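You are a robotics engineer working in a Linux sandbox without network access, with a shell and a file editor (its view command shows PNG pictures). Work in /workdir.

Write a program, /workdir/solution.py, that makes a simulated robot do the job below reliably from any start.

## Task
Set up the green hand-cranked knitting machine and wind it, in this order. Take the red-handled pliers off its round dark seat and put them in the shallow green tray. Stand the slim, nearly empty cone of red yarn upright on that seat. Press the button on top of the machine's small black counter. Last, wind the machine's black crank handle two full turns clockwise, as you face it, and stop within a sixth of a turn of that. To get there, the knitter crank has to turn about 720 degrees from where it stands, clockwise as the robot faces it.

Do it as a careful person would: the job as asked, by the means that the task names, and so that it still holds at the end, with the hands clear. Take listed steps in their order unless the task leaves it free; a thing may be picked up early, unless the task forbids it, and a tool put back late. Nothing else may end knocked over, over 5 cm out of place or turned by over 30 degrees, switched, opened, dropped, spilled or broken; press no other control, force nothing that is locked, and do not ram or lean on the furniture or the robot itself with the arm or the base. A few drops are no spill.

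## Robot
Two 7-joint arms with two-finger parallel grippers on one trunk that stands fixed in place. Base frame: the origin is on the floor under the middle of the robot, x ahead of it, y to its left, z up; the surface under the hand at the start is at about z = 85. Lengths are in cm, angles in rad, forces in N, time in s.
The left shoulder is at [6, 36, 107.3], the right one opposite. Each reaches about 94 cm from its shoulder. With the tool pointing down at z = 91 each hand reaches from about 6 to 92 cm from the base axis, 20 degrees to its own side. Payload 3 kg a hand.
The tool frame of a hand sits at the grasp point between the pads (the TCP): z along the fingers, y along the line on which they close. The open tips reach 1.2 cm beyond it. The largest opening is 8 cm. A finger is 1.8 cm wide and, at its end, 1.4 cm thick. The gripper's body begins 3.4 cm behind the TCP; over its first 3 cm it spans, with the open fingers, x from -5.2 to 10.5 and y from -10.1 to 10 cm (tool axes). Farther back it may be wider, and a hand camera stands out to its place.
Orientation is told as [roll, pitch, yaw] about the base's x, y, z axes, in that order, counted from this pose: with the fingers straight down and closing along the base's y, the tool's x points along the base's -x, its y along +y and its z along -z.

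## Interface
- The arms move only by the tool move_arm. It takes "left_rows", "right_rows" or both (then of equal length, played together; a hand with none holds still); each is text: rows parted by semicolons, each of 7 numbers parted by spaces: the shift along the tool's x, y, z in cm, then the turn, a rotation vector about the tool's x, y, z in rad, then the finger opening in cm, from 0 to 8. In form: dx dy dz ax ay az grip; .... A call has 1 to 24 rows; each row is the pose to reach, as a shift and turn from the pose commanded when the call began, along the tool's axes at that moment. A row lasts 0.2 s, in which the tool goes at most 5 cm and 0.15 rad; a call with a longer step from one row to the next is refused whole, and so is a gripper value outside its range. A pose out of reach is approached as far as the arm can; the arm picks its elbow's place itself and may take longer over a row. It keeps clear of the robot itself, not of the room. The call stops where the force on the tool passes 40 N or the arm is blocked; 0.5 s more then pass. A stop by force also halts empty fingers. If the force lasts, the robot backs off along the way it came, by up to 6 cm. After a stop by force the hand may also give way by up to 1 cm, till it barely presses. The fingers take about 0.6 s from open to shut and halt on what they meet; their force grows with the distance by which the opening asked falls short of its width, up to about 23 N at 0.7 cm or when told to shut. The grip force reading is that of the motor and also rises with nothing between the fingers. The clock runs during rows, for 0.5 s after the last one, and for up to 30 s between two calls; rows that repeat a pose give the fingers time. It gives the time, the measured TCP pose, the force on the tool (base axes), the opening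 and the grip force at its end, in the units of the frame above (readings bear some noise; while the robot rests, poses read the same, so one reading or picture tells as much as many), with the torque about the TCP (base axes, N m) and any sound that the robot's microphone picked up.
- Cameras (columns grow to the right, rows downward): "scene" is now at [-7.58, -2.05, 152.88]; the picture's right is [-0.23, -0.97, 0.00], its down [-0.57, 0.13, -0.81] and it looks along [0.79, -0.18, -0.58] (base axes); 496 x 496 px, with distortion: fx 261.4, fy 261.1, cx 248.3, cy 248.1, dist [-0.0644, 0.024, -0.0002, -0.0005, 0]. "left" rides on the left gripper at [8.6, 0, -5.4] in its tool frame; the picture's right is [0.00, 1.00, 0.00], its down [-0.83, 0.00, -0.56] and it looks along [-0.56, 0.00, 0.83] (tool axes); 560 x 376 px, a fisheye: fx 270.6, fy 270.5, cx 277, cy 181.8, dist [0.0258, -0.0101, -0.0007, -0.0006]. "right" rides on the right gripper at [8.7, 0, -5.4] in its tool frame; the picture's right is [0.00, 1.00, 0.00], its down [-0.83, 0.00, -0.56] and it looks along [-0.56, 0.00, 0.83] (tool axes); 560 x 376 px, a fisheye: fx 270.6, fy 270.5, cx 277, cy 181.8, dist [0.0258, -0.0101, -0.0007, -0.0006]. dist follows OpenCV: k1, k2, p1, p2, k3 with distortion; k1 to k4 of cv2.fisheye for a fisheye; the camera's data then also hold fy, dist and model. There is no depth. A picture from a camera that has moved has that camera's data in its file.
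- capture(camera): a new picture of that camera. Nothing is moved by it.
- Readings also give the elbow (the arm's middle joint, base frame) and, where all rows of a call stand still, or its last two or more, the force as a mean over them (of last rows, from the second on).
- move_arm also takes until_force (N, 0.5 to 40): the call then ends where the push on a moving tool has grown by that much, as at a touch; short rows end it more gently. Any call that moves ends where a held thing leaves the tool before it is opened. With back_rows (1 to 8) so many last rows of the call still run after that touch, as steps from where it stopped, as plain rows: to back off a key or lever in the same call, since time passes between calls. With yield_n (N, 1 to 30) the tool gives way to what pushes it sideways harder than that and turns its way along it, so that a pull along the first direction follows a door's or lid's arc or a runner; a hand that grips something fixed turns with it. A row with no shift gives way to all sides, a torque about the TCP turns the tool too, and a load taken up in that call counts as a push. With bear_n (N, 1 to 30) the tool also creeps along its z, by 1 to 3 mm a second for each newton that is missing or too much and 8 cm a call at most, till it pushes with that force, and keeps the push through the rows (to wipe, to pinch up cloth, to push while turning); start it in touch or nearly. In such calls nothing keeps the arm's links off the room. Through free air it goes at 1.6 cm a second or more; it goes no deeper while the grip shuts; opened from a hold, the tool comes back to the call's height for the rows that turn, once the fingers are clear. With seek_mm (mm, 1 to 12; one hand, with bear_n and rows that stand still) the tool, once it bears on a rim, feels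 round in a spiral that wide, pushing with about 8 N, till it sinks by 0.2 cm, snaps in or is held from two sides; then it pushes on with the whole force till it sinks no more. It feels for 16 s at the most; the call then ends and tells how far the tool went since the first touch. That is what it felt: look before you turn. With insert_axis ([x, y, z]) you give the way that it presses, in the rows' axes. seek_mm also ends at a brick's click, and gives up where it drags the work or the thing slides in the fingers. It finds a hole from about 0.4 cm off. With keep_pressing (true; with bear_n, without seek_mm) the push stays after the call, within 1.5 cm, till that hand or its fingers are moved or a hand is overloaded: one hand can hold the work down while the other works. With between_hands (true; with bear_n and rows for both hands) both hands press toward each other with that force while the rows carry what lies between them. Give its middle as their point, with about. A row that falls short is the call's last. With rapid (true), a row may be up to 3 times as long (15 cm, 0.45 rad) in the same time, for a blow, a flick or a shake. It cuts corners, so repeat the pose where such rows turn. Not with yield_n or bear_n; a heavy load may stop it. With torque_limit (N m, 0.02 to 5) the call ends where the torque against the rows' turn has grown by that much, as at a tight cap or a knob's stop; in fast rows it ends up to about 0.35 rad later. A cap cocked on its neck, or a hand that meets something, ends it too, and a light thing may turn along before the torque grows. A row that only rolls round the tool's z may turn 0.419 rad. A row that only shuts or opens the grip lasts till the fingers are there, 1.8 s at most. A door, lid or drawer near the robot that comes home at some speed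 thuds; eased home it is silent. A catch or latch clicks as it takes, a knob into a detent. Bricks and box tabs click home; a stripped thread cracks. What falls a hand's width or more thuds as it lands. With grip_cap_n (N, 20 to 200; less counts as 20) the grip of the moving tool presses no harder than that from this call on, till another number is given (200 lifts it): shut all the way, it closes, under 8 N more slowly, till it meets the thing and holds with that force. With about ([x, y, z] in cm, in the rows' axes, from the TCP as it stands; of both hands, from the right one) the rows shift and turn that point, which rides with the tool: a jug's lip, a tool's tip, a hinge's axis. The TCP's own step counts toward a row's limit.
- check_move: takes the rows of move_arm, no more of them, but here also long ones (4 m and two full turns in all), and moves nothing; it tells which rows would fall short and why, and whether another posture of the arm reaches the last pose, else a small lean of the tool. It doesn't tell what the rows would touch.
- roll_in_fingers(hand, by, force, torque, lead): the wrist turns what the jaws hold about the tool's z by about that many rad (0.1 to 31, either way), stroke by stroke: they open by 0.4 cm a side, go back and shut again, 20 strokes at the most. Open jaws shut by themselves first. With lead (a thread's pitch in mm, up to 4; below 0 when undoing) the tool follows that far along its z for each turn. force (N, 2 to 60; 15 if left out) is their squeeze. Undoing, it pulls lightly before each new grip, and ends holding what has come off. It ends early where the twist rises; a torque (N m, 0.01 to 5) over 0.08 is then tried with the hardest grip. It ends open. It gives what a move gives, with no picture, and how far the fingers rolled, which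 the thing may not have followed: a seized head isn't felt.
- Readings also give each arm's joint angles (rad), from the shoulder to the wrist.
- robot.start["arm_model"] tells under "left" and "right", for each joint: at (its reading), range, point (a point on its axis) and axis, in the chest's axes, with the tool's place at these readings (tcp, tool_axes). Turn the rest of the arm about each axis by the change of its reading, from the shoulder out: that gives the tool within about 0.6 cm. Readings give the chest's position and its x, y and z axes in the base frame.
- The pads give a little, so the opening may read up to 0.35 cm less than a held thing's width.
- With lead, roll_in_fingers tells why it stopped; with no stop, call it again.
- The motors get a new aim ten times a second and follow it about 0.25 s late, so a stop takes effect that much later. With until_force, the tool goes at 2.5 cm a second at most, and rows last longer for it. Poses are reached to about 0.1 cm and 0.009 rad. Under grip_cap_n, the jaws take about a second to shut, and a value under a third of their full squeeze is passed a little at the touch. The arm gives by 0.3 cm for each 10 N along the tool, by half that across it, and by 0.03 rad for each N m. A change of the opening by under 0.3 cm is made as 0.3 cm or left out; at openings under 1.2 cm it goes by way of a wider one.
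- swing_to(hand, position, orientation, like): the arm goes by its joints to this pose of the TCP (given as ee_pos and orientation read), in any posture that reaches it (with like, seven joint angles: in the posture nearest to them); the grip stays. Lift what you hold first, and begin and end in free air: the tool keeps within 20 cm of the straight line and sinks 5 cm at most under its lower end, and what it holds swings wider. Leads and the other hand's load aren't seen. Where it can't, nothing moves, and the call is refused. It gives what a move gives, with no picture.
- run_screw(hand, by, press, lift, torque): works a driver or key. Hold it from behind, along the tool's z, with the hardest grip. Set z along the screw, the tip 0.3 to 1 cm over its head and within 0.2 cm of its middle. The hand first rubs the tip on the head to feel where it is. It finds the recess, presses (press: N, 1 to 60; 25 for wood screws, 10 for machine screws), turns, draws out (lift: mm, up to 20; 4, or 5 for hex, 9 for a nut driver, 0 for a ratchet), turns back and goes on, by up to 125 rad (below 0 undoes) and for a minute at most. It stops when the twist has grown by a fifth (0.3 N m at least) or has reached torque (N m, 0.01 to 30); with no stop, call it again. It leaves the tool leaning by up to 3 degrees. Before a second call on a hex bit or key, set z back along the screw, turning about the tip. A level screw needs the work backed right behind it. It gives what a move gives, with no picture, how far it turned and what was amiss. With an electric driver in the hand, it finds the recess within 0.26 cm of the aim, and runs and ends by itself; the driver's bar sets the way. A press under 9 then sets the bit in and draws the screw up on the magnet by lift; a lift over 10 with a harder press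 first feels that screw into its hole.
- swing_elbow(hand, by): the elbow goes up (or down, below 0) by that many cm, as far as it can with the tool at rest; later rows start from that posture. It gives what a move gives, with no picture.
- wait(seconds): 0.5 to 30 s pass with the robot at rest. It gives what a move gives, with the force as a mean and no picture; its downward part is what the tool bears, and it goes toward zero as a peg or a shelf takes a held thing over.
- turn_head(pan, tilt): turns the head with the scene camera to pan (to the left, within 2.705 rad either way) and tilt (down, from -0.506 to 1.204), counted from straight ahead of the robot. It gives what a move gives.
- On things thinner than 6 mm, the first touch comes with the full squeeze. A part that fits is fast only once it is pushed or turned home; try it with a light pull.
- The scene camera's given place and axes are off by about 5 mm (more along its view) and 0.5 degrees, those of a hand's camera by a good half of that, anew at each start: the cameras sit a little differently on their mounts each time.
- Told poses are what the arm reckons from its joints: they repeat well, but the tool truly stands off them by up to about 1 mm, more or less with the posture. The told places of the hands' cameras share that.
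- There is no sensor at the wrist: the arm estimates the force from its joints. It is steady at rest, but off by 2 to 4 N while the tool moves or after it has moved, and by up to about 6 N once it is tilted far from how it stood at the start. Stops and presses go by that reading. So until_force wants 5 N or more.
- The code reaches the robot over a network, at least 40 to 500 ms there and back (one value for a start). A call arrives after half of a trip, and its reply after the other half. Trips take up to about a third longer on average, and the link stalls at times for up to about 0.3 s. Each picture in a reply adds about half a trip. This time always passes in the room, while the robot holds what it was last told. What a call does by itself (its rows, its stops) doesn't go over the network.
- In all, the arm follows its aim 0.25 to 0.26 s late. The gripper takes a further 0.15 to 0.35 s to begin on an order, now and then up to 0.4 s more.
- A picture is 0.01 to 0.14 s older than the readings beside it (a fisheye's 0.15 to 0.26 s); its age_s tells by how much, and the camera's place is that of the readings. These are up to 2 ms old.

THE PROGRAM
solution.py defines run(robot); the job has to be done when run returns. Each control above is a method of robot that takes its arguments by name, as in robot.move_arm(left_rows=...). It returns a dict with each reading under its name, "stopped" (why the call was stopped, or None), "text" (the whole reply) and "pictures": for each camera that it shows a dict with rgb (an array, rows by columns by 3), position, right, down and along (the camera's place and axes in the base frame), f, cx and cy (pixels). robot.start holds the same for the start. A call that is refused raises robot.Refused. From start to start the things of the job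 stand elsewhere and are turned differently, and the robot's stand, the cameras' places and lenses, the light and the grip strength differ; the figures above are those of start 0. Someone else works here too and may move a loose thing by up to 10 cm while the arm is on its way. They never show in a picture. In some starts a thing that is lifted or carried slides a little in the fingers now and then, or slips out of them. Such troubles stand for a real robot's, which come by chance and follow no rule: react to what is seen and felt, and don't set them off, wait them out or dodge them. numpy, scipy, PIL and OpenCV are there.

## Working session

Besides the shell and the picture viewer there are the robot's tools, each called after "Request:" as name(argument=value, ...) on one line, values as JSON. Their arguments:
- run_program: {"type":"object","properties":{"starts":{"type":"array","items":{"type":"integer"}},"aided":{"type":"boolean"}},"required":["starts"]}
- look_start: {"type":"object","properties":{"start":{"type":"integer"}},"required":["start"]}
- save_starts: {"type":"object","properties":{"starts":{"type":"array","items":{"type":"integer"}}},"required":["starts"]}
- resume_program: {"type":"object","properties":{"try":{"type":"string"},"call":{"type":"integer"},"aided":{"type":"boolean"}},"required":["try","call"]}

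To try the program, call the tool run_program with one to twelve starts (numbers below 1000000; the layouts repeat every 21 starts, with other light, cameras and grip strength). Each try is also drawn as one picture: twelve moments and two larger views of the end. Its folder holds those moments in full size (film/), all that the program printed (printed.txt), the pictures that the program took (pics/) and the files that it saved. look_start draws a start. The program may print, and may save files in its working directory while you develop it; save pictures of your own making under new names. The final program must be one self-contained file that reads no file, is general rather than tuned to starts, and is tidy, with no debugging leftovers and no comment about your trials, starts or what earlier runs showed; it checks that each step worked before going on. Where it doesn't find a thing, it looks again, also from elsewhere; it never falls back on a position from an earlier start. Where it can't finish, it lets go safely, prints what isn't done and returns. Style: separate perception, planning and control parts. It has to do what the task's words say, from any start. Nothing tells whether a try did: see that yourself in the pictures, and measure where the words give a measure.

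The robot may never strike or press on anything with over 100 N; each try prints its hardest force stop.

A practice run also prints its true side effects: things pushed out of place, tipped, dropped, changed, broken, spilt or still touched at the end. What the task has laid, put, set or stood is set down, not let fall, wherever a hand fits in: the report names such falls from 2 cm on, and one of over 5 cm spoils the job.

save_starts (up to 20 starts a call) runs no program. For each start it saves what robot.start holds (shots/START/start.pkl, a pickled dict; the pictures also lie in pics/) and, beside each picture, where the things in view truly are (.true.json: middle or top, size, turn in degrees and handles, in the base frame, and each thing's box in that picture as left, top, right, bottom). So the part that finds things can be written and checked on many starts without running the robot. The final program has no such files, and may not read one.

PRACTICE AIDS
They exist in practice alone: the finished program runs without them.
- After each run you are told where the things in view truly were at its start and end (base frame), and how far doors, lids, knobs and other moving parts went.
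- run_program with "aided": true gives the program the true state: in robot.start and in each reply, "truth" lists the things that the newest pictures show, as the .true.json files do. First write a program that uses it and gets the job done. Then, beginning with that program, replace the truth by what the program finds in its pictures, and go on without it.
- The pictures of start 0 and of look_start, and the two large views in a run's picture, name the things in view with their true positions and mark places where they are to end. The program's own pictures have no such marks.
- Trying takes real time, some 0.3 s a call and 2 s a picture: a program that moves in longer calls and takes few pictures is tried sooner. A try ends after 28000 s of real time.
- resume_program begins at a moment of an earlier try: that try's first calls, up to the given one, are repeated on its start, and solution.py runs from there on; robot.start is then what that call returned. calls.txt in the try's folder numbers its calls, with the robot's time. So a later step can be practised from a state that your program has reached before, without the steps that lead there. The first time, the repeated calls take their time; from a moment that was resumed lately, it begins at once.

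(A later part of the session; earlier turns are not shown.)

Request:
run_program(starts=[1,3,4,16,18,19,20,7], aided=true)

```text
start 1: the program ran to its end; ended at 265 s after 144 calls; force stops 0; side effects: none; picture: runs/008_start1/film.png
truly, at the start (base frame, cm): pliers middle [92.3, 9.8, 87.9], turned -138.0 degrees; passed sample tray top [71.8, 32.0, 85.4], turned -88.0 degrees; nearly empty cone middle [58.5, -5.0, 93.7], turned -87.0 degrees; knitter supply seat top [91.0, 10.0, 87.1], turned -90.0 degrees; knitter zero button middle [79.0, -3.5, 91.6], slid to -0.0 (shut 0.0, open 0.4); knitter crank middle [72.8, -17.0, 99.0], turned to 0.0 degrees (shut 0.0, open 360.0); knitter cam ring middle [92.0, -17.2, 110.3], turned to 0.0 degrees (shut 0.0, open 360.0); wax ring middle [49.0, 3.2, 85.8], turned 90.0 degrees; passed sample tray middle [71.8, 32.0, 86.7], turned -88.0 degrees
truly, at the end (base frame, cm): pliers middle [73.2, 32.5, 86.2], turned -87.0 degrees; passed sample tray top [72.5, 31.8, 85.4], turned -87.0 degrees; nearly empty cone middle [90.7, 9.7, 95.8], turned -102.0 degrees; knitter supply seat top [91.0, 10.0, 87.1], turned -90.0 degrees; knitter zero button middle [79.0, -3.5, 91.6], slid to -0.0 (shut 0.0, open 0.4); knitter crank middle [72.8, -16.9, 99.0], turned to 721.3 degrees (shut 0.0, open 360.0)
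truly, parts that move: knitter zero button slides from 0 (shut) to 4 (open) mm: -0 at the start, -0 to 4 on the way, -0 at the end; knitter crank turns from 0 (shut) to 360 (open) degrees: 0 at the start, 0 to 721.3 on the way, 721.3 at the end; knitter cam ring turns from 0 (shut) to 360 (open) degrees: 0 at the start, 0 to 0 on the way, 0 at the end; hand winder platter turns from 0 (shut) to 360 (open) degrees: 0 at the start, 0 to 0 on the way, 0 at the end; hand winder crank turns from 0 (shut) to 360 (open) degrees: 0 at the start, 0 to 0 on the way, 0 at the end; guides drawer slides from 0 (shut) to 360 (open) mm: 0 at the start, 0 to 0 on the way, 0 at the end
.227, -1.656] F=[3.2, 1.5, -2.6] gap=5.98/0.1
   #132 move_arm l n=2 t=243.7 p=[69.7, -23.87, 103.47] o=[1.218, 0.004, -1.576] F=[6.2, 1.9, -2.6] gap=5.98/0.1
   #133 move_arm l n=20 t=248.4 p=[69.74, -16.96, 96.51] o=[0.024, 1.227, -3.122] F=[4.7, 1.4, -2.2] gap=5.98/0.0
   #134 capture left
      true pliers [73.2, 32.5, 86.2] -87.0 1 None
      true nearly empty cone [90.7, 9.7, 95.8] -102.0 0 None
      true knitter zero button [79.0, -3.5, 91.6] None None -0.0
      true knitter crank [72.8, -16.9, 99.0] None None 721.3
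crank  11.775972450961724 -> (True, 721) (0.0s)
   #135 move_arm l n=4 t=251.0 p=[64.34, -16.87, 99.59] o=[0.0, 1.218, 3.137] F=[4.4, 3.6, -2.7] gap=5.98/0.1
   #136 capture left
      true pliers [73.2, 32.5, 86.2] -87.0 1 None
      true nearly empty cone [90.7, 9.7, 95.8] -102.0 0 None
      true knitter zero button [79.0, -3.5, 91.6] None None -0.0
      true knitter crank [72.8, -16.9, 99.0] None None 721.3
crank  12.581370614359171 -> (True, 721) (0.0s)
wind -> None (0.9s)
   #137 swing_to l n=1 t=254.0 p=[69.77, 9.6, 137.51] o=[1.332, 1.031, -1.295] F=[3.3, 3.7, -1.6] gap=5.98/0.0 q=[ 0.55  0.09  0.05  1.62 -1.51  1.07 -0.95] d=0.06
   #138 swing_to l n=1 t=256.5 p=[49.39, 36.98, 161.58] o=[1.414, 0.471, -0.733] F=[1.3, 0.1, -1.4] gap=5.98/0.2 q=[ 0.25 -0.46  0.09  1.66 -1.28  1.33 -0.9 ] d=0.02
   #139 swing_to l n=1 t=258.3 p=[43.62, 51.27, 141.7] o=[0.728, 0.007, -0.293] F=[0.0, 1.1, 1.1] gap=5.98/0.1 q=[-0.15 -0.58  0.05  1.93 -0.64  1.49 -0.45] d=0.00
   #140 swing_to l n=1 t=260.9 p=[33.72, 53.03, 127.11] o=[0.002, 0.0, 0.548] F=[-1.6, -0.3, -1.3] gap=5.98/0.0 q=[-0.53 -0.7  -0.01  2.2  -0.01  1.64  0.01] d=0.02
   #141 turn_head l n=1 t=262.4 p=[33.73, 53.03, 127.11] o=[0.003, 0.0, 0.548] F=[-1.6, -0.3, -1.3] gap=5.98/0.0
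   #142 capture scene
      true pliers [73.2, 32.5, 86.2] -87.0 1 None
      true nearly empty cone [90.7, 9.7, 95.8] -102.0 0 None
      true knitter zero button [79.0, -3.5, 91.6] None None -0.0
      true knitter crank [72.8, -16.9, 99.0] None None 721.3
spot pliers None
   #143 turn_head l n=1 t=264.4 p=[33.73, 53.03, 127.11] o=[0.003, 0.0, 0.548] F=[-1.5, -0.3, -1.3] gap=5.98/0.0
   #144 capture scene
      true pliers [73.2, 32.5, 86.2] -87.0 1 None
      true nearly empty cone [90.7, 9.7, 95.8] -102.0 0 None
      true knitter zero button [79.0, -3.5, 91.6] None None -0.0
      true knitter crank [72.8, -16.9, 99.0] None None 721.3
spot cone [93.73 10.45 87.1 ] yaw 0 up 1.00
check -> None (0.3s)

start 3: the program ran to its end; ended at 166 s after 87 calls; force stops 0; side effects: none; picture: runs/008_start3/film.png
truly, at the start (base frame, cm): pliers middle [96.8, 25.1, 87.9], turned 90.0 degrees; passed sample tray top [73.0, 48.8, 85.4], turned -179.0 degrees; nearly empty cone middle [63.8, 3.4, 93.7], turned 28.0 degrees; knitter supply seat top [96.0, 25.0, 87.1], turned -90.0 degrees; knitter zero button middle [84.0, 11.5, 91.6], slid to -0.0 (shut 0.0, open 0.4); knitter crank middle [77.8, -2.0, 99.0], turned to 0.0 degrees (shut 0.0, open 360.0); wax ring middle [54.0, 3.5, 85.8], turned 90.0 degrees; knitter cam ring middle [97.0, -2.1, 110.3], turned to 0.0 degrees (shut 0.0, open 360.0); passed sample tray middle [73.0, 48.8, 86.7], turned -179.0 degrees
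truly, at the end (base frame, cm): pliers middle [75.1, 51.1, 87.6], turned -178.0 degrees; passed sample tray top [73.1, 48.8, 85.4], turned -179.0 degrees; nearly empty cone middle [63.8, 3.4, 93.7], turned 28.0 degrees; knitter supply seat top [96.0, 25.0, 87.1], turned -90.0 degrees; knitter zero button middle [84.0, 11.5, 91.6], slid to -0.0 (shut 0.0, open 0.4); knitter crank middle [77.8, -2.0, 99.0], turned to 0.0 degrees (shut 0.0, open 360.0)
truly, parts that move: knitter zero button slides from 0 (shut) to 4 (open) mm: -0 at the start, -0 to -0 on the way, -0 at the end; knitter crank turns from 0 (shut) to 360 (open) degrees: 0 at the start, 0 to 0 on the way, 0 at the end; knitter cam ring turns from 0 (shut) to 360 (open) degrees: 0 at the start, 0 to 0 on the way, 0 at the end; hand winder platter turns from 0 (shut) to 360 (open) degrees: 0 at the start, 0 to 0 on the way, 0 at the end; hand winder crank turns from 0 (shut) to 360 (open) degrees: 0 at the start, 0 to 0 on the way, 0 at the end; guides drawer slides from 0 (shut) to 360 (open) mm: 0 at the start, 0 to 0 on the way, 0 at the end
e -0.0
      true knitter crank [77.8, -2.0, 99.0] None None 0.0
spot pliers [75.27 50.37 86.2 ] yaw -178 up 1.00
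search pliers -> None (0.3s)
best_plan  5 -> None (0.2s)
best_plan  5 -> None (4.8s)
   #79 swing_to l n=1 t=146.9 p=[68.96, 49.02, 105.5] o=[-0.007, 0.921, -2.944] F=[0.6, 1.5, 0.5] gap=7.99/0.1 q=[-0.83  0.23  0.5   2.01 -2.06 -0.05 -1.25] d=0.00
   #80 capture left
      true pliers [75.1, 51.1, 87.6] -178.0 12 None
      true nearly empty cone [63.8, 3.4, 93.7] 28.0 0 None
      true knitter zero button [84.0, 11.5, 91.6] None None -0.0
      true knitter crank [77.8, -2.0, 99.0] None None 0.0
spot pliers [75.25 50.35 86.2 ] yaw -178 up 1.00
search pliers -> None (0.2s)
best_plan  6 -> None (0.2s)
best_plan  6 -> None (4.8s)
   #81 swing_to l n=1 t=153.2 p=[68.96, 49.02, 105.49] o=[-0.007, 0.921, -2.944] F=[0.7, 1.6, 0.5] gap=7.99/0.0 q=[-0.83  0.23  0.5   2.01 -2.06 -0.05 -1.25] d=0.00
   #82 capture left
      true pliers [75.1, 51.1, 87.6] -178.0 12 None
      true nearly empty cone [63.8, 3.4, 93.7] 28.0 0 None
      true knitter zero button [84.0, 11.5, 91.6] None None -0.0
      true knitter crank [77.8, -2.0, 99.0] None None 0.0
spot pliers [75.29 50.35 86.2 ] yaw -178 up 1.00
search pliers -> None (0.2s)
best_plan  7 -> None (0.2s)
best_plan  7 -> None (5.0s)
   #83 swing_to l n=1 t=159.8 p=[68.96, 49.02, 105.5] o=[-0.007, 0.921, -2.944] F=[0.7, 1.6, 0.5] gap=7.99/0.0 q=[-0.83  0.23  0.5   2.01 -2.06 -0.05 -1.25] d=0.00
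   #84 capture left
      true pliers [75.1, 51.1, 87.6] -178.0 12 None
      true nearly empty cone [63.8, 3.4, 93.7] 28.0 0 None
      true knitter zero button [84.0, 11.5, 91.6] None None -0.0
      true knitter crank [77.8, -2.0, 99.0] None None 0.0
spot pliers [75.26 50.36 86.2 ] yaw -178 up 1.00
search pliers -> None (0.3s)
Stopped: the pliers could not be put in place. Not done: put the pliers in the tray; stand the cone on the seat; press the counter's button; wind the crank two turns; check that everything is still in place.
   #85 swing_to l n=1 t=162.0 p=[64.33, 63.36, 121.51] o=[0.899, 0.796, -1.098] F=[0.4, 1.1, 0.0] gap=7.99/0.0 q=[-0.82 -0.08  0.42  2.07 -1.36  0.51 -0.84] d=0.09
   #86 swing_to l n=1 t=163.9 p=[46.79, 66.46, 127.61] o=[0.763, 0.103, -0.132] F=[0.7, -1.0, -0.6] gap=7.99/0.0 q=[-0.64 -0.39  0.16  2.13 -0.69  1.08 -0.41] d=0.01
   #87 swing_to l n=1 t=165.7 p=[33.66, 53.0, 127.08] o=[0.0, -0.005, 0.55] F=[-0.5, 1.1, -0.6] gap=7.99/0.0 q=[-0.54 -0.7  -0.01  2.2  -0.01  1.64  0.01] d=0.01

start 4: the program ran to its end; ended at 285 s after 141 calls; force stops 0; side effects: none; picture: runs/008_start4/film.png
truly, at the start (base frame, cm): pliers middle [77.7, -13.9, 87.9], turned 76.0 degrees; passed sample tray top [34.5, -7.5, 85.4], turned 52.0 degrees; nearly empty cone middle [34.4, -47.6, 93.7], turned 149.0 degrees; knitter supply seat top [76.0, -15.0, 87.1], turned -90.0 degrees; knitter zero button middle [64.0, -28.5, 91.6], slid to -0.0 (shut 0.0, open 0.4); knitter crank middle [57.8, -42.0, 99.0], turned to 0.0 degrees (shut 0.0, open 360.0); knitter cam ring middle [77.0, -42.1, 110.3], turned to 0.0 degrees (shut 0.0, open 360.0); wax ring middle [34.0, -36.3, 85.8], turned 90.0 degrees; passed sample tray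 middle [34.5, -7.5, 86.7], turned 52.0 degrees
truly, at the end (base frame, cm): pliers middle [34.1, -7.3, 86.2], turned 72.0 degrees; passed sample tray top [34.5, -7.4, 85.4], turned 52.0 degrees; nearly empty cone middle [75.9, -14.7, 95.8], turned -151.0 degrees; knitter supply seat top [76.0, -15.0, 87.1], turned -90.0 degrees; knitter zero button middle [64.0, -28.5, 91.6], slid to -0.0 (shut 0.0, open 0.4); knitter crank middle [57.8, -42.0, 99.0], turned to 720.0 degrees (shut 0.0, open 360.0); hand winder platter middle [63.0, 35.5, 98.7], turned to 0.0 degrees (shut 0.0, open 360.0); hand winder crank middle [51.7, 35.5, 90.2], turned to 0.0 degrees (shut 0.0, open 360.0); wax ring middle [34.0, -36.3, 85.8], turned 90.0 degrees
truly, parts that move: knitter zero button slides from 0 (shut) to 4 (open) mm: -0 at the start, -0 to 4 on the way, -0 at the end; knitter crank turns from 0 (shut) to 360 (open) degrees: 0 at the start, 0 to 720 on the way, 720 at the end; knitter cam ring turns from 0 (shut) to 360 (open) degrees: 0 at the start, 0 to 0 on the way, 0 at the end; hand winder platter turns from 0 (shut) to 360 (open) degrees: 0 at the start, 0 to 0 on the way, 0 at the end; hand winder crank turns from 0 (shut) to 360 (open) degrees: 0 at the start, 0 to 0 on the way, 0 at the end; guides drawer slides from 0 (shut) to 360 (open) mm: 0 at the start, 0 to 0 on the way, 0 at the end
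 [57.8, -46.5, 103.5] None None 629.7
crank  9.42477796076938 -> (True, 630) (0.0s)
   #129 move_arm r n=24 t=265.4 p=[54.73, -49.02, 103.54] o=[1.367, 0.228, -1.222] F=[1.1, -0.7, -1.1] gap=6.0/0.0
   #130 move_arm r n=2 t=266.7 p=[54.79, -48.93, 103.46] o=[1.37, 0.002, -1.173] F=[2.6, -1.0, -1.6] gap=6.0/0.1
   #131 move_arm r n=20 t=271.6 p=[54.72, -42.0, 96.51] o=[-0.003, 1.372, -2.74] F=[2.6, 0.8, -0.4] gap=6.0/0.0
   #132 capture right
      true pliers [34.1, -7.3, 86.2] 72.0 1 None
      true nearly empty cone [75.9, -14.7, 95.8] -151.0 0 None
      true knitter zero button [64.0, -28.5, 91.6] None None -0.0
      true knitter crank [57.8, -42.0, 99.0] None None 720.0
crank  11.777222450961723 -> (True, 719) (0.0s)
   #133 move_arm r n=4 t=273.7 p=[49.29, -41.96, 99.6] o=[0.007, 1.37, -2.74] F=[2.7, -0.1, -1.9] gap=6.0/0.0
   #134 capture right
      true pliers [34.1, -7.3, 86.2] 72.0 1 None
      true nearly empty cone [75.9, -14.7, 95.8] -151.0 0 None
      true knitter zero button [64.0, -28.5, 91.6] None None -0.0
      true knitter crank [57.8, -42.0, 99.0] None None 720.0
crank  12.553185307179586 -> (True, 720) (0.0s)
wind -> None (1.5s)
   #135 swing_to r n=1 t=276.3 p=[51.24, -44.9, 119.05] o=[1.534, 0.675, -0.848] F=[2.4, 0.3, -0.1] gap=6.0/0.1 q=[ 0.3  -0.63 -0.76  2.6   1.45  0.94  0.07] d=0.02
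   #136 swing_to r n=1 t=278.3 p=[44.38, -45.01, 124.88] o=[0.937, 0.052, -0.633] F=[3.7, 1.0, 0.2] gap=6.0/0.0 q=[-0.11 -0.67 -0.39  2.4   0.72  1.28  0.04] d=0.01
   #137 swing_to r n=1 t=280.4 p=[33.73, -52.97, 127.06] o=[0.0, -0.005, -0.553] F=[1.6, 1.2, -0.2] gap=6.0/0.0 q=[-0.53 -0.7  -0.01  2.2  -0.01  1.64  0.01] d=0.02
   #138 turn_head r n=1 t=281.9 p=[33.74, -52.96, 127.05] o=[0.0, -0.002, -0.551] F=[2.1, 0.8, -0.3] gap=6.0/0.1
   #139 capture scene
      true pliers [34.1, -7.3, 86.2] 72.0 1 None
      true nearly empty cone [75.9, -14.7, 95.8] -151.0 0 None
      true knitter zero button [64.0, -28.5, 91.6] None None -0.0
      true knitter crank [57.8, -42.0, 99.0] None None 720.0
spot pliers None
   #140 turn_head r n=1 t=283.9 p=[33.74, -52.96, 127.05] o=[0.0, -0.002, -0.551] F=[2.1, 0.8, -0.3] gap=6.0/0.0
   #141 capture scene
      true pliers [34.1, -7.3, 86.2] 72.0 1 None
      true nearly empty cone [75.9, -14.7, 95.8] -151.0 0 None
      true knitter zero button [64.0, -28.5, 91.6] None None -0.0
      true knitter crank [57.8, -42.0, 99.0] None None 720.0
spot cone [ 75.3  -14.53  87.1 ] yaw 0 up 1.00
check -> None (0.2s)

start 16: the program ran to its end; ended at 164 s after 114 calls; force stops 0; side effects: none; picture: runs/008_start16/film.png
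truly, at the start (base frame, cm): pliers middle [86.8, -4.9, 87.9], turned 90.0 degrees; passed sample tray top [53.7, 26.3, 85.4], turned 96.0 degrees; nearly empty cone middle [56.7, -13.9, 93.7], turned 72.0 degrees; knitter supply seat top [86.0, -5.0, 87.1], turned -90.0 degrees; knitter zero button middle [74.0, -18.5, 91.6], slid to -0.0 (shut 0.0, open 0.4); knitter crank middle [67.8, -32.0, 99.0], turned to 0.0 degrees (shut 0.0, open 360.0); knitter cam ring middle [87.0, -32.1, 110.3], turned to 0.0 degrees (shut 0.0, open 360.0); wax ring middle [44.0, -6.4, 85.8], turned 90.0 degrees; passed sample tray middle [53.7, 26.3, 86.7], turned 96.0 degrees
truly, at the end (base frame, cm): pliers middle [52.9, 32.8, 88.2], turned -85.0 degrees; passed sample tray top [53.8, 26.9, 85.4], turned 96.0 degrees; nearly empty cone middle [56.7, -13.9, 93.7], turned 72.0 degrees; knitter supply seat top [86.0, -5.0, 87.1], turned -90.0 degrees; knitter zero button middle [74.0, -18.5, 91.6], slid to -0.0 (shut 0.0, open 0.4); knitter crank middle [67.8, -32.0, 99.0], turned to 0.0 degrees (shut 0.0, open 360.0)
truly, parts that move: knitter zero button slides from 0 (shut) to 4 (open) mm: -0 at the start, -0 to -0 on the way, -0 at the end; knitter crank turns from 0 (shut) to 360 (open) degrees: 0 at the start, 0 to 0 on the way, 0 at the end; knitter cam ring turns from 0 (shut) to 360 (open) degrees: 0 at the start, 0 to 0 on the way, 0 at the end; hand winder crank turns from 0 (shut) to 360 (open) degrees: 0 at the start, 0 to 0 on the way, 0 at the end; hand winder platter turns from 0 (shut) to 360 (open) degrees: 0 at the start, 0 to 0 on the way, 0 at the end; guides drawer slides from 0 (shut) to 360 (open) mm: 0 at the start, 0 to 0 on the way, 0 at the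 end
1.17, 103.13] o=[0.07, 0.099, -1.508] F=[-0.1, -0.2, -0.2] gap=8.0/0.0
let_go left pliers -> None (0.0s)
   #105 capture left
      true pliers [52.9, 32.8, 88.2] -85.0 16 None
      true nearly empty cone [56.7, -13.9, 93.7] 72.0 0 None
      true knitter zero button [74.0, -18.5, 91.6] None None -0.0
      true knitter crank [67.8, -32.0, 99.0] None None 0.0
spot pliers [53.9  32.78 86.2 ] yaw -87 up 1.00
best_plan  7 -> ('left', array([-1.16, -0.41,  1.27,  2.44,  0.39,  0.81,  1.45]), [], 3) (0.6s)
   #106 swing_to l n=1 t=155.5 p=[53.48, 31.82, 99.17] o=[-0.07, -0.108, 1.635] F=[-1.2, -1.1, 0.0] gap=8.0/0.1 q=[-1.16 -0.41  1.26  2.44  0.38  0.81  1.47] d=0.02
   #107 move_arm l n=1 t=156.3 p=[53.47, 31.8, 99.17] o=[-0.07, -0.099, 1.634] F=[-0.6, -0.7, -0.1] gap=8.0/0.0
   #108 capture left
      true pliers [52.9, 32.8, 88.2] -85.0 16 None
      true nearly empty cone [56.7, -13.9, 93.7] 72.0 0 None
      true knitter zero button [74.0, -18.5, 91.6] None None -0.0
      true knitter crank [67.8, -32.0, 99.0] None None 0.0
spot pliers [53.35 33.32 86.2 ] yaw -85 up 1.00
   #109 move_arm l n=5 t=158.2 p=[53.2, 32.93, 91.18] o=[-0.066, -0.11, 1.653] F=[-1.4, 0.0, 1.1] gap=8.0/0.0
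   #110 capture left
      true pliers [52.9, 32.8, 88.2] -85.0 16 None
      true nearly empty cone [56.7, -13.9, 93.7] 72.0 0 None
      true knitter zero button [74.0, -18.5, 91.6] None None -0.0
      true knitter crank [67.8, -32.0, 99.0] None None 0.0
spot pliers None
grasp left pliers  -> False (0.4s)
   #111 move_arm l n=6 t=160.3 p=[52.85, 32.25, 103.11] o=[-0.07, -0.106, 1.66] F=[-1.1, 0.6, 0.2] gap=8.0/0.1
let_go left pliers -> None (0.0s)
   #112 capture left
      true pliers [52.9, 32.8, 88.2] -85.0 16 None
      true nearly empty cone [56.7, -13.9, 93.7] 72.0 0 None
      true knitter zero button [74.0, -18.5, 91.6] None None -0.0
      true knitter crank [67.8, -32.0, 99.0] None None 0.0
spot pliers [53.5  32.99 86.2 ] yaw -86 up 1.00
Stopped: the pliers could not be put in place. Not done: put the pliers in the tray; stand the cone on the seat; press the counter's button; wind the crank two turns; check that everything is still in place.
   #113 swing_to l n=1 t=162.4 p=[47.12, 42.87, 117.18] o=[0.035, -0.124, 1.086] F=[-1.3, -0.1, -0.8] gap=8.0/0.2 q=[-0.75 -0.57  0.52  2.31  0.17  1.28  0.75] d=0.04
   #114 swing_to l n=1 t=164.3 p=[33.63, 52.94, 127.02] o=[0.0, -0.002, 0.548] F=[0.6, 0.7, -0.2] gap=8.0/0.1 q=[-0.54 -0.7  -0.01  2.2  -0.01  1.64  0.01] d=0.01

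start 18: the program ran to its end; ended at 253 s after 144 calls; force stops 0; side effects: none; picture: runs/008_start18/film.png
truly, at the start (base frame, cm): pliers middle [87.4, 0.6, 87.9], turned -97.0 degrees; passed sample tray top [48.0, 26.7, 85.4], turned -163.0 degrees; nearly empty cone middle [60.3, 0.1, 93.7], turned 169.0 degrees; knitter supply seat top [86.0, 0.0, 87.1], turned -90.0 degrees; knitter zero button middle [74.0, -13.5, 91.6], slid to -0.0 (shut 0.0, open 0.4); knitter crank middle [67.8, -27.0, 99.0], turned to 0.0 degrees (shut 0.0, open 360.0); passed sample tray middle [48.0, 26.7, 86.7], turned -163.0 degrees; wax ring middle [44.0, -20.5, 85.8], turned 90.0 degrees; knitter cam ring middle [87.0, -27.1, 110.3], turned to 0.0 degrees (shut 0.0, open 360.0)
truly, at the end (base frame, cm): pliers middle [48.6, 29.7, 86.2], turned 176.0 degrees; passed sample tray top [49.5, 27.0, 85.4], turned -161.0 degrees; nearly empty cone middle [86.0, 0.3, 95.8], turned -177.0 degrees; knitter supply seat top [86.0, 0.0, 87.1], turned -90.0 degrees; knitter zero button middle [74.0, -13.5, 91.6], slid to -0.0 (shut 0.0, open 0.4); knitter crank middle [67.8, -27.0, 99.0], turned to 719.1 degrees (shut 0.0, open 360.0)
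truly, parts that move: knitter zero button slides from 0 (shut) to 4 (open) mm: -0 at the start, -0 to 4 on the way, -0 at the end; knitter crank turns from 0 (shut) to 360 (open) degrees: 0 at the start, 0 to 719.1 on the way, 719.1 at the end; knitter cam ring turns from 0 (shut) to 360 (open) degrees: 0 at the start, 0 to 0 on the way, 0 at the end; hand winder platter turns from 0 (shut) to 360 (open) degrees: 0 at the start, 0 to 0 on the way, 0 at the end; hand winder crank turns from 0 (shut) to 360 (open) degrees: 0 at the start, 0 to 0 on the way, 0 at the end; guides drawer slides from 0 (shut) to 360 (open) mm: 0 at the start, 0 to 0 on the way, 0 at the end
.853] F=[1.7, -1.0, -0.2] gap=6.05/0.0
   #132 move_arm l n=2 t=235.3 p=[64.55, -34.13, 103.47] o=[1.22, 0.005, -1.784] F=[1.0, 1.7, -0.4] gap=6.05/0.2
   #133 move_arm l n=20 t=239.9 p=[64.81, -26.97, 96.5] o=[0.005, 1.218, 2.943] F=[2.1, -1.0, -3.0] gap=6.05/0.1
   #134 capture left
      true pliers [48.6, 29.7, 86.2] 176.0 1 None
      true nearly empty cone [86.0, 0.3, 95.8] -177.0 0 None
      true knitter zero button [74.0, -13.5, 91.6] None None -0.0
      true knitter crank [67.8, -27.0, 99.0] None None 719.1
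crank  11.77750479737193 -> (True, 719) (0.0s)
   #135 move_arm l n=4 t=241.5 p=[59.18, -26.95, 99.51] o=[0.009, 1.222, 2.941] F=[2.0, -2.0, -1.9] gap=6.05/0.0
   #136 capture left
      true pliers [48.6, 29.7, 86.2] 176.0 1 None
      true nearly empty cone [86.0, 0.3, 95.8] -177.0 0 None
      true knitter zero button [74.0, -13.5, 91.6] None None -0.0
      true knitter crank [67.8, -27.0, 99.0] None None 719.1
crank  12.553185307179586 -> (True, 719) (0.0s)
wind -> None (1.1s)
   #137 swing_to l n=1 t=244.3 p=[65.85, 2.07, 127.54] o=[1.091, 0.66, -1.462] F=[1.4, 1.5, -4.0] gap=6.05/0.0 q=[ 0.53  0.13  0.2   1.7  -1.3   1.09 -0.62] d=0.06
   #138 swing_to l n=1 t=246.1 p=[51.1, 29.2, 139.01] o=[0.794, -0.145, -0.677] F=[3.0, 0.2, -2.0] gap=6.05/0.1 q=[ 0.42 -0.49  0.01  1.96 -0.74  1.37 -0.15] d=0.02
   #139 swing_to l n=1 t=247.7 p=[43.89, 45.58, 131.82] o=[0.386, -0.124, -0.03] F=[1.0, 0.1, -1.2] gap=6.05/0.0 q=[-0.07 -0.6   0.    2.08 -0.37  1.5  -0.07] d=0.00
   #140 swing_to l n=1 t=249.3 p=[33.64, 52.89, 127.02] o=[-0.005, -0.005, 0.55] F=[-0.1, -1.9, -1.2] gap=6.05/0.1 q=[-0.53 -0.71 -0.01  2.21 -0.01  1.64  0.01] d=0.02
   #141 turn_head l n=1 t=250.7 p=[33.65, 52.89, 127.02] o=[0.0, 0.002, 0.55] F=[-0.4, -1.9, -1.5] gap=6.05/0.0
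   #142 capture scene
      true pliers [48.6, 29.7, 86.2] 176.0 1 None
      true nearly empty cone [86.0, 0.3, 95.8] -177.0 0 None
      true knitter zero button [74.0, -13.5, 91.6] None None -0.0
      true knitter crank [67.8, -27.0, 99.0] None None 719.1
spot pliers None
   #143 turn_head l n=1 t=252.5 p=[33.65, 52.89, 127.02] o=[0.0, 0.002, 0.55] F=[-0.3, -1.8, -1.4] gap=6.05/0.0
   #144 capture scene
      true pliers [48.6, 29.7, 86.2] 176.0 1 None
      true nearly empty cone [86.0, 0.3, 95.8] -177.0 0 None
      true knitter zero button [74.0, -13.5, 91.6] None None -0.0
      true knitter crank [67.8, -27.0, 99.0] None None 719.1
spot cone [87.74  1.23 87.1 ] yaw 0 up 1.00
check -> None (0.2s)

start 19: the program ran to its end; ended at 215 s after 116 calls; force stops 0; side effects: none; picture: runs/008_start19/film.png
truly, at the start (base frame, cm): pliers middle [78.0, -14.9, 87.9], turned -171.0 degrees; passed sample tray top [35.1, 15.7, 85.4], turned -105.0 degrees; nearly empty cone middle [42.0, -44.2, 93.7], turned -175.0 degrees; knitter supply seat top [76.0, -15.0, 87.1], turned -90.0 degrees; knitter zero button middle [64.0, -28.5, 91.6], slid to -0.0 (shut 0.0, open 0.4); knitter crank middle [57.8, -42.0, 99.0], turned to 0.0 degrees (shut 0.0, open 360.0); knitter cam ring middle [77.0, -42.1, 110.3], turned to 0.0 degrees (shut 0.0, open 360.0); wax ring middle [39.0, -32.0, 85.8], turned 90.0 degrees; hand winder platter middle [63.0, 35.5, 98.7], turned to 0.0 degrees (shut 0.0, open 360.0)
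truly, at the end (base frame, cm): pliers middle [32.8, 14.7, 87.5], turned -127.0 degrees; passed sample tray top [35.1, 15.7, 85.4], turned -105.0 degrees; nearly empty cone middle [76.1, -14.5, 95.8], turned -144.0 degrees; knitter supply seat top [76.0, -15.0, 87.1], turned -90.0 degrees; knitter zero button middle [64.0, -28.5, 91.6], slid to -0.0 (shut 0.0, open 0.4); knitter crank middle [57.8, -42.1, 99.0], turned to 718.9 degrees (shut 0.0, open 360.0); yarn cone middle [39.0, 77.0, 93.7], turned -99.0 degrees; hand winder platter middle [63.0, 35.5, 98.7], turned to 0.0 degrees (shut 0.0, open 360.0); hand winder crank middle [51.7, 35.5, 90.2], turned to 0.0 degrees (shut 0.0, open 360.0)
truly, parts that move: knitter zero button slides from 0 (shut) to 4 (open) mm: -0 at the start, -0 to 4 on the way, -0 at the end; knitter crank turns from 0 (shut) to 360 (open) degrees: 0 at the start, 0 to 718.9 on the way, 718.9 at the end; knitter cam ring turns from 0 (shut) to 360 (open) degrees: 0 at the start, 0 to 0 on the way, 0 at the end; hand winder platter turns from 0 (shut) to 360 (open) degrees: 0 at the start, 0 to 0 on the way, 0 at the end; hand winder crank turns from 0 (shut) to 360 (open) degrees: 0 at the start, 0 to 0 on the way, 0 at the end; guides drawer slides from 0 (shut) to 360 (open) mm: 0 at the start, 0 to 0 on the way, 0 at the end
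one 630.6
crank  9.42477796076938 -> (True, 631) (0.0s)
   #104 move_arm r n=24 t=197.9 p=[55.36, -49.26, 103.57] o=[1.363, 0.236, -1.218] F=[-0.3, -1.3, -0.5] gap=5.98/0.1
   #105 move_arm r n=2 t=199.0 p=[55.34, -49.16, 103.45] o=[1.372, -0.002, -1.163] F=[0.1, -2.4, -0.5] gap=5.98/0.0
   #106 move_arm r n=20 t=203.6 p=[55.23, -42.12, 96.57] o=[-0.115, 1.368, -2.847] F=[-0.7, 0.3, 1.0] gap=5.98/0.0
   #107 capture right
      true pliers [32.8, 14.7, 87.5] -127.0 10 None
      true nearly empty cone [76.1, -14.5, 95.8] -144.0 0 None
      true knitter zero button [64.0, -28.5, 91.6] None None -0.0
      true knitter crank [57.8, -42.1, 99.0] None None 718.9
crank  11.790972450961725 -> (True, 720) (0.0s)
   #108 move_arm r n=4 t=205.3 p=[49.82, -42.13, 99.51] o=[0.016, 1.374, -2.723] F=[0.4, -1.0, -0.6] gap=5.98/0.1
   #109 capture right
      true pliers [32.8, 14.7, 87.5] -127.0 10 None
      true nearly empty cone [76.1, -14.5, 95.8] -144.0 0 None
      true knitter zero button [64.0, -28.5, 91.6] None None -0.0
      true knitter crank [57.8, -42.1, 99.0] None None 718.9
crank  12.560685307179586 -> (True, 720) (0.0s)
wind -> None (3.2s)
   #110 swing_to r n=1 t=207.3 p=[51.27, -47.6, 121.65] o=[1.627, 0.602, -0.855] F=[-1.0, -1.9, -0.5] gap=5.98/0.1 q=[ 0.38 -0.71 -0.85  2.57  1.46  0.87  0.  ] d=0.02
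   #111 swing_to r n=1 t=209.2 p=[44.14, -46.09, 127.37] o=[0.993, -0.031, -0.637] F=[0.4, -1.4, -0.2] gap=5.98/0.0 q=[-0.07 -0.71 -0.43  2.39  0.73  1.25 -0.  ] d=0.00
   #112 swing_to r n=1 t=211.0 p=[33.68, -52.95, 127.06] o=[0.0, -0.003, -0.552] F=[0.6, 1.0, 0.0] gap=5.98/0.0 q=[-0.53 -0.7  -0.01  2.2  -0.01  1.64  0.01] d=0.02
   #113 turn_head r n=1 t=212.4 p=[33.7, -52.97, 127.04] o=[0.0, -0.002, -0.55] F=[0.7, 0.9, 0.1] gap=5.98/0.2
   #114 capture scene
      true pliers [32.8, 14.7, 87.5] -127.0 10 None
      true nearly empty cone [76.1, -14.5, 95.8] -144.0 0 None
      true knitter zero button [64.0, -28.5, 91.6] None None -0.0
      true knitter crank [57.8, -42.1, 99.0] None None 718.9
spot pliers None
   #115 turn_head r n=1 t=214.3 p=[33.69, -52.97, 127.05] o=[0.0, -0.002, -0.55] F=[0.7, 1.0, 0.0] gap=5.98/0.1
   #116 capture scene
      true pliers [32.8, 14.7, 87.5] -127.0 10 None
      true nearly empty cone [76.1, -14.5, 95.8] -144.0 0 None
      true knitter zero button [64.0, -28.5, 91.6] None None -0.0
      true knitter crank [57.8, -42.1, 99.0] None None 718.9
spot cone [ 78.51 -13.85  87.1 ] yaw 0 up 1.00
check -> None (0.2s)

start 20: the program ran to its end; ended at 320 s after 154 calls; force stops 0; side effects: none; picture: runs/008_start20/film.png
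truly, at the start (base frame, cm): pliers middle [85.1, 1.8, 87.9], turned -99.0 degrees; passed sample tray top [59.7, 15.2, 85.4], turned -4.0 degrees; nearly empty cone middle [66.4, -13.9, 93.7], turned -36.0 degrees; knitter supply seat top [86.0, 0.0, 87.1], turned -90.0 degrees; knitter zero button middle [74.0, -13.5, 91.6], slid to -0.0 (shut 0.0, open 0.4); knitter crank middle [67.8, -27.0, 99.0], turned to 0.0 degrees (shut 0.0, open 360.0); knitter cam ring middle [87.0, -27.2, 110.3], turned to 0.0 degrees (shut 0.0, open 360.0); passed sample tray middle [59.7, 15.2, 86.7], turned -4.0 degrees; wax ring middle [44.0, -13.5, 85.8], turned 90.0 degrees
truly, at the end (base frame, cm): pliers middle [59.4, 12.4, 86.2], turned -28.0 degrees; passed sample tray top [59.5, 14.9, 85.4], turned -4.0 degrees; nearly empty cone middle [85.7, 0.0, 95.8], turned -36.0 degrees; knitter supply seat top [86.0, 0.0, 87.1], turned -90.0 degrees; knitter zero button middle [74.0, -13.5, 91.6], slid to -0.0 (shut 0.0, open 0.4); knitter crank middle [67.8, -26.9, 99.0], turned to 721.2 degrees (shut 0.0, open 360.0)
truly, parts that move: knitter zero button slides from 0 (shut) to 4 (open) mm: -0 at the start, -0 to 4 on the way, -0 at the end; knitter crank turns from 0 (shut) to 360 (open) degrees: 0 at the start, 0 to 721.2 on the way, 721.2 at the end; knitter cam ring turns from 0 (shut) to 360 (open) degrees: 0 at the start, 0 to 0 on the way, 0 at the end; hand winder platter turns from 0 (shut) to 360 (open) degrees: 0 at the start, 0 to 0 on the way, 0 at the end; hand winder crank turns from 0 (shut) to 360 (open) degrees: 0 at the start, 0 to 0 on the way, 0 at the end; guides drawer slides from 0 (shut) to 360 (open) mm: 0 at the start, 0 to 0 on the way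, 0 at the end
itter crank [67.8, -31.5, 103.5] None None 629.5
crank  9.42477796076938 -> (True, 628) (0.0s)
   #142 move_arm l n=24 t=296.8 p=[64.77, -33.97, 103.43] o=[1.208, 0.224, -1.848] F=[-1.0, -0.6, -0.6] gap=6.05/0.0
   #143 move_arm l n=2 t=298.1 p=[64.66, -33.93, 103.59] o=[1.225, 0.005, -1.773] F=[0.3, -1.0, 0.7] gap=6.05/0.0
   #144 move_arm l n=20 t=303.0 p=[64.72, -26.7, 96.44] o=[-0.044, 1.217, 2.896] F=[-0.6, -1.8, -0.4] gap=6.05/0.0
   #145 capture left
      true pliers [59.4, 12.4, 86.2] -28.0 1 None
      true nearly empty cone [85.7, 0.0, 95.8] -36.0 0 None
      true knitter zero button [74.0, -13.5, 91.6] None None -0.0
      true knitter crank [67.8, -26.9, 99.0] None None 721.2
crank  11.789097450961725 -> (True, 722) (0.0s)
   #146 move_arm l n=4 t=305.5 p=[59.33, -26.72, 99.51] o=[0.0, 1.222, 2.943] F=[0.9, 0.0, -1.7] gap=6.05/0.1
   #147 capture left
      true pliers [59.4, 12.4, 86.2] -28.0 1 None
      true nearly empty cone [85.7, 0.0, 95.8] -36.0 0 None
      true knitter zero button [74.0, -13.5, 91.6] None None -0.0
      true knitter crank [67.8, -26.9, 99.0] None None 721.2
crank  12.602620614359173 -> (True, 722) (0.0s)
wind -> None (1.1s)
   #148 swing_to l n=1 t=309.3 p=[62.36, -3.58, 139.98] o=[1.276, 0.759, -1.648] F=[2.3, -1.1, 1.3] gap=6.05/0.0 q=[ 0.4   0.04  0.38  1.61 -1.38  0.9  -0.85] d=0.01
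   #149 swing_to l n=1 t=311.6 p=[40.36, 17.13, 163.67] o=[1.473, -0.056, -1.283] F=[1.8, 0.8, 0.6] gap=6.05/0.0 q=[ 0.13 -0.68  0.35  1.77 -0.83  0.94 -0.59] d=0.01
   #150 swing_to l n=1 t=314.6 p=[33.76, 52.96, 127.0] o=[0.0, -0.005, 0.548] F=[2.0, 0.3, -0.6] gap=6.05/0.0 q=[-0.53 -0.7  -0.01  2.2  -0.01  1.64  0.01] d=0.02
   #151 turn_head l n=1 t=316.3 p=[33.76, 52.96, 127.0] o=[0.0, -0.005, 0.548] F=[2.0, 0.2, -0.6] gap=6.05/0.0
   #152 capture scene
      true pliers [59.4, 12.4, 86.2] -28.0 1 None
      true nearly empty cone [85.7, 0.0, 95.8] -36.0 0 None
      true knitter zero button [74.0, -13.5, 91.6] None None -0.0
      true knitter crank [67.8, -26.9, 99.0] None None 721.2
spot pliers None
   #153 turn_head l n=1 t=318.7 p=[33.76, 52.96, 127.0] o=[0.0, -0.005, 0.548] F=[2.0, 0.2, -0.6] gap=6.05/0.0
   #154 capture scene
      true pliers [59.4, 12.4, 86.2] -28.0 1 None
      true nearly empty cone [85.7, 0.0, 95.8] -36.0 0 None
      true knitter zero button [74.0, -13.5, 91.6] None None -0.0
      true knitter crank [67.8, -26.9, 99.0] None None 721.2
spot cone [85.34 -0.88 87.1 ] yaw 0 up 1.00
check -> None (0.4s)

start 7: the program ran to its end; ended at 177 s after 104 calls; force stops 0; side effects: none; picture: runs/008_start7/film.png
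truly, at the start (base frame, cm): pliers middle [80.8, -20.7, 87.9], turned -93.0 degrees; passed sample tray top [45.4, 1.8, 85.4], turned 103.0 degrees; nearly empty cone middle [56.2, -32.5, 93.7], turned -92.0 degrees; knitter supply seat top [81.0, -20.0, 87.1], turned -90.0 degrees; knitter zero button middle [69.0, -33.5, 91.6], slid to -0.0 (shut 0.0, open 0.4); knitter crank middle [62.8, -47.0, 99.0], turned to 0.0 degrees (shut 0.0, open 360.0); hand winder platter middle [68.0, 30.5, 98.7], turned to 0.0 degrees (shut 0.0, open 360.0); passed sample tray middle [45.4, 1.8, 86.7], turned 103.0 degrees; hand winder crank middle [56.7, 30.5, 90.2], turned to 0.0 degrees (shut 0.0, open 360.0); wax ring middle [39.0, -33.7, 85.8], turned 90.0 degrees
truly, at the end (base frame, cm): pliers middle [44.1, 1.2, 86.2], turned -99.0 degrees; passed sample tray top [45.4, 2.0, 85.4], turned 103.0 degrees; nearly empty cone middle [80.7, -19.7, 95.8], turned -48.0 degrees; knitter supply seat top [81.0, -20.0, 87.1], turned -90.0 degrees; knitter zero button middle [69.0, -33.5, 91.6], slid to -0.0 (shut 0.0, open 0.4); knitter crank middle [62.8, -46.7, 99.0], turned to 723.3 degrees (shut 0.0, open 360.0); yarn cone middle [44.0, 72.0, 93.7], turned -99.0 degrees
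truly, parts that move: knitter zero button slides from 0 (shut) to 4 (open) mm: -0 at the start, -0 to 4 on the way, -0 at the end; knitter crank turns from 0 (shut) to 360 (open) degrees: 0 at the start, 0 to 723.3 on the way, 723.3 at the end; hand winder platter turns from 0 (shut) to 360 (open) degrees: 0 at the start, 0 to 0 on the way, 0 at the end; hand winder crank turns from 0 (shut) to 360 (open) degrees: 0 at the start, 0 to 0 on the way, 0 at the end; knitter cam ring turns from 0 (shut) to 360 (open) degrees: 0 at the start, 0 to 0 on the way, 0 at the end; guides drawer slides from 0 (shut) to 360 (open) mm: 0 at the start, 0 to 0 on the way, 0 at the end
 crank [62.8, -51.5, 103.5] None None 629.9
crank  9.42477796076938 -> (True, 628) (0.0s)
   #92 move_arm r n=24 t=161.7 p=[59.04, -53.18, 103.46] o=[1.365, 0.234, -1.436] F=[0.7, 0.7, 0.4] gap=6.02/0.1
   #93 move_arm r n=2 t=162.7 p=[59.07, -53.21, 103.52] o=[1.375, 0.0, -1.382] F=[-0.2, -0.6, 0.3] gap=6.02/0.1
   #94 move_arm r n=19 t=167.1 p=[59.15, -46.63, 96.58] o=[0.281, 1.357, -2.669] F=[0.5, -0.8, -0.7] gap=6.02/0.0
   #95 capture right
      true pliers [44.1, 1.2, 86.2] -99.0 1 None
      true nearly empty cone [80.7, -19.7, 95.8] -48.0 0 None
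      true knitter zero button [69.0, -33.5, 91.6] None None -0.0
      true knitter crank [62.8, -46.7, 99.0] None None 723.3
crank  11.749379797371931 -> (True, 718) (0.0s)
   #96 move_arm r n=4 t=168.5 p=[53.74, -46.54, 99.49] o=[-0.002, 1.376, -2.959] F=[0.9, 1.3, 1.3] gap=6.02/0.2
   #97 capture right
      true pliers [44.1, 1.2, 86.2] -99.0 1 None
      true nearly empty cone [80.7, -19.7, 95.8] -48.0 0 None
      true knitter zero button [69.0, -33.5, 91.6] None None -0.0
      true knitter crank [62.8, -46.7, 99.0] None None 723.3
crank  12.535120614359172 -> (True, 718) (0.0s)
wind -> None (1.6s)
   #98 swing_to r n=1 t=170.5 p=[54.85, -44.1, 117.33] o=[1.55, 0.806, -0.847] F=[0.3, -1.8, 0.5] gap=6.02/0.0 q=[ 0.26 -0.42 -0.7   2.53  1.62  1.06  0.11] d=0.02
   #99 swing_to r n=1 t=172.3 p=[46.29, -43.66, 123.58] o=[0.963, 0.173, -0.618] F=[0.3, -1.0, 0.8] gap=6.02/0.1 q=[-0.13 -0.57 -0.36  2.37  0.81  1.34  0.06] d=0.01
   #100 swing_to r n=1 t=174.2 p=[33.74, -52.96, 127.07] o=[0.0, 0.0, -0.549] F=[-0.5, 0.4, -1.2] gap=6.02/0.0 q=[-0.53 -0.7  -0.01  2.2  -0.01  1.64  0.01] d=0.02
   #101 turn_head r n=1 t=175.3 p=[33.72, -52.95, 127.09] o=[0.001, 0.0, -0.549] F=[0.1, 0.1, -0.9] gap=6.02/0.1
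   #102 capture scene
      true pliers [44.1, 1.2, 86.2] -99.0 1 None
      true nearly empty cone [80.7, -19.7, 95.8] -48.0 0 None
      true knitter zero button [69.0, -33.5, 91.6] None None -0.0
      true knitter crank [62.8, -46.7, 99.0] None None 723.3
spot pliers None
   #103 turn_head r n=1 t=176.9 p=[33.72, -52.95, 127.09] o=[0.001, 0.0, -0.549] F=[0.1, 0.0, -0.9] gap=6.02/0.1
   #104 capture scene
      true pliers [44.1, 1.2, 86.2] -99.0 1 None
      true nearly empty cone [80.7, -19.7, 95.8] -48.0 0 None
      true knitter zero button [69.0, -33.5, 91.6] None None -0.0
      true knitter crank [62.8, -46.7, 99.0] None None 723.3
spot cone [ 82.28 -20.18  87.1 ] yaw 0 up 1.00
check -> None (0.3s)
```

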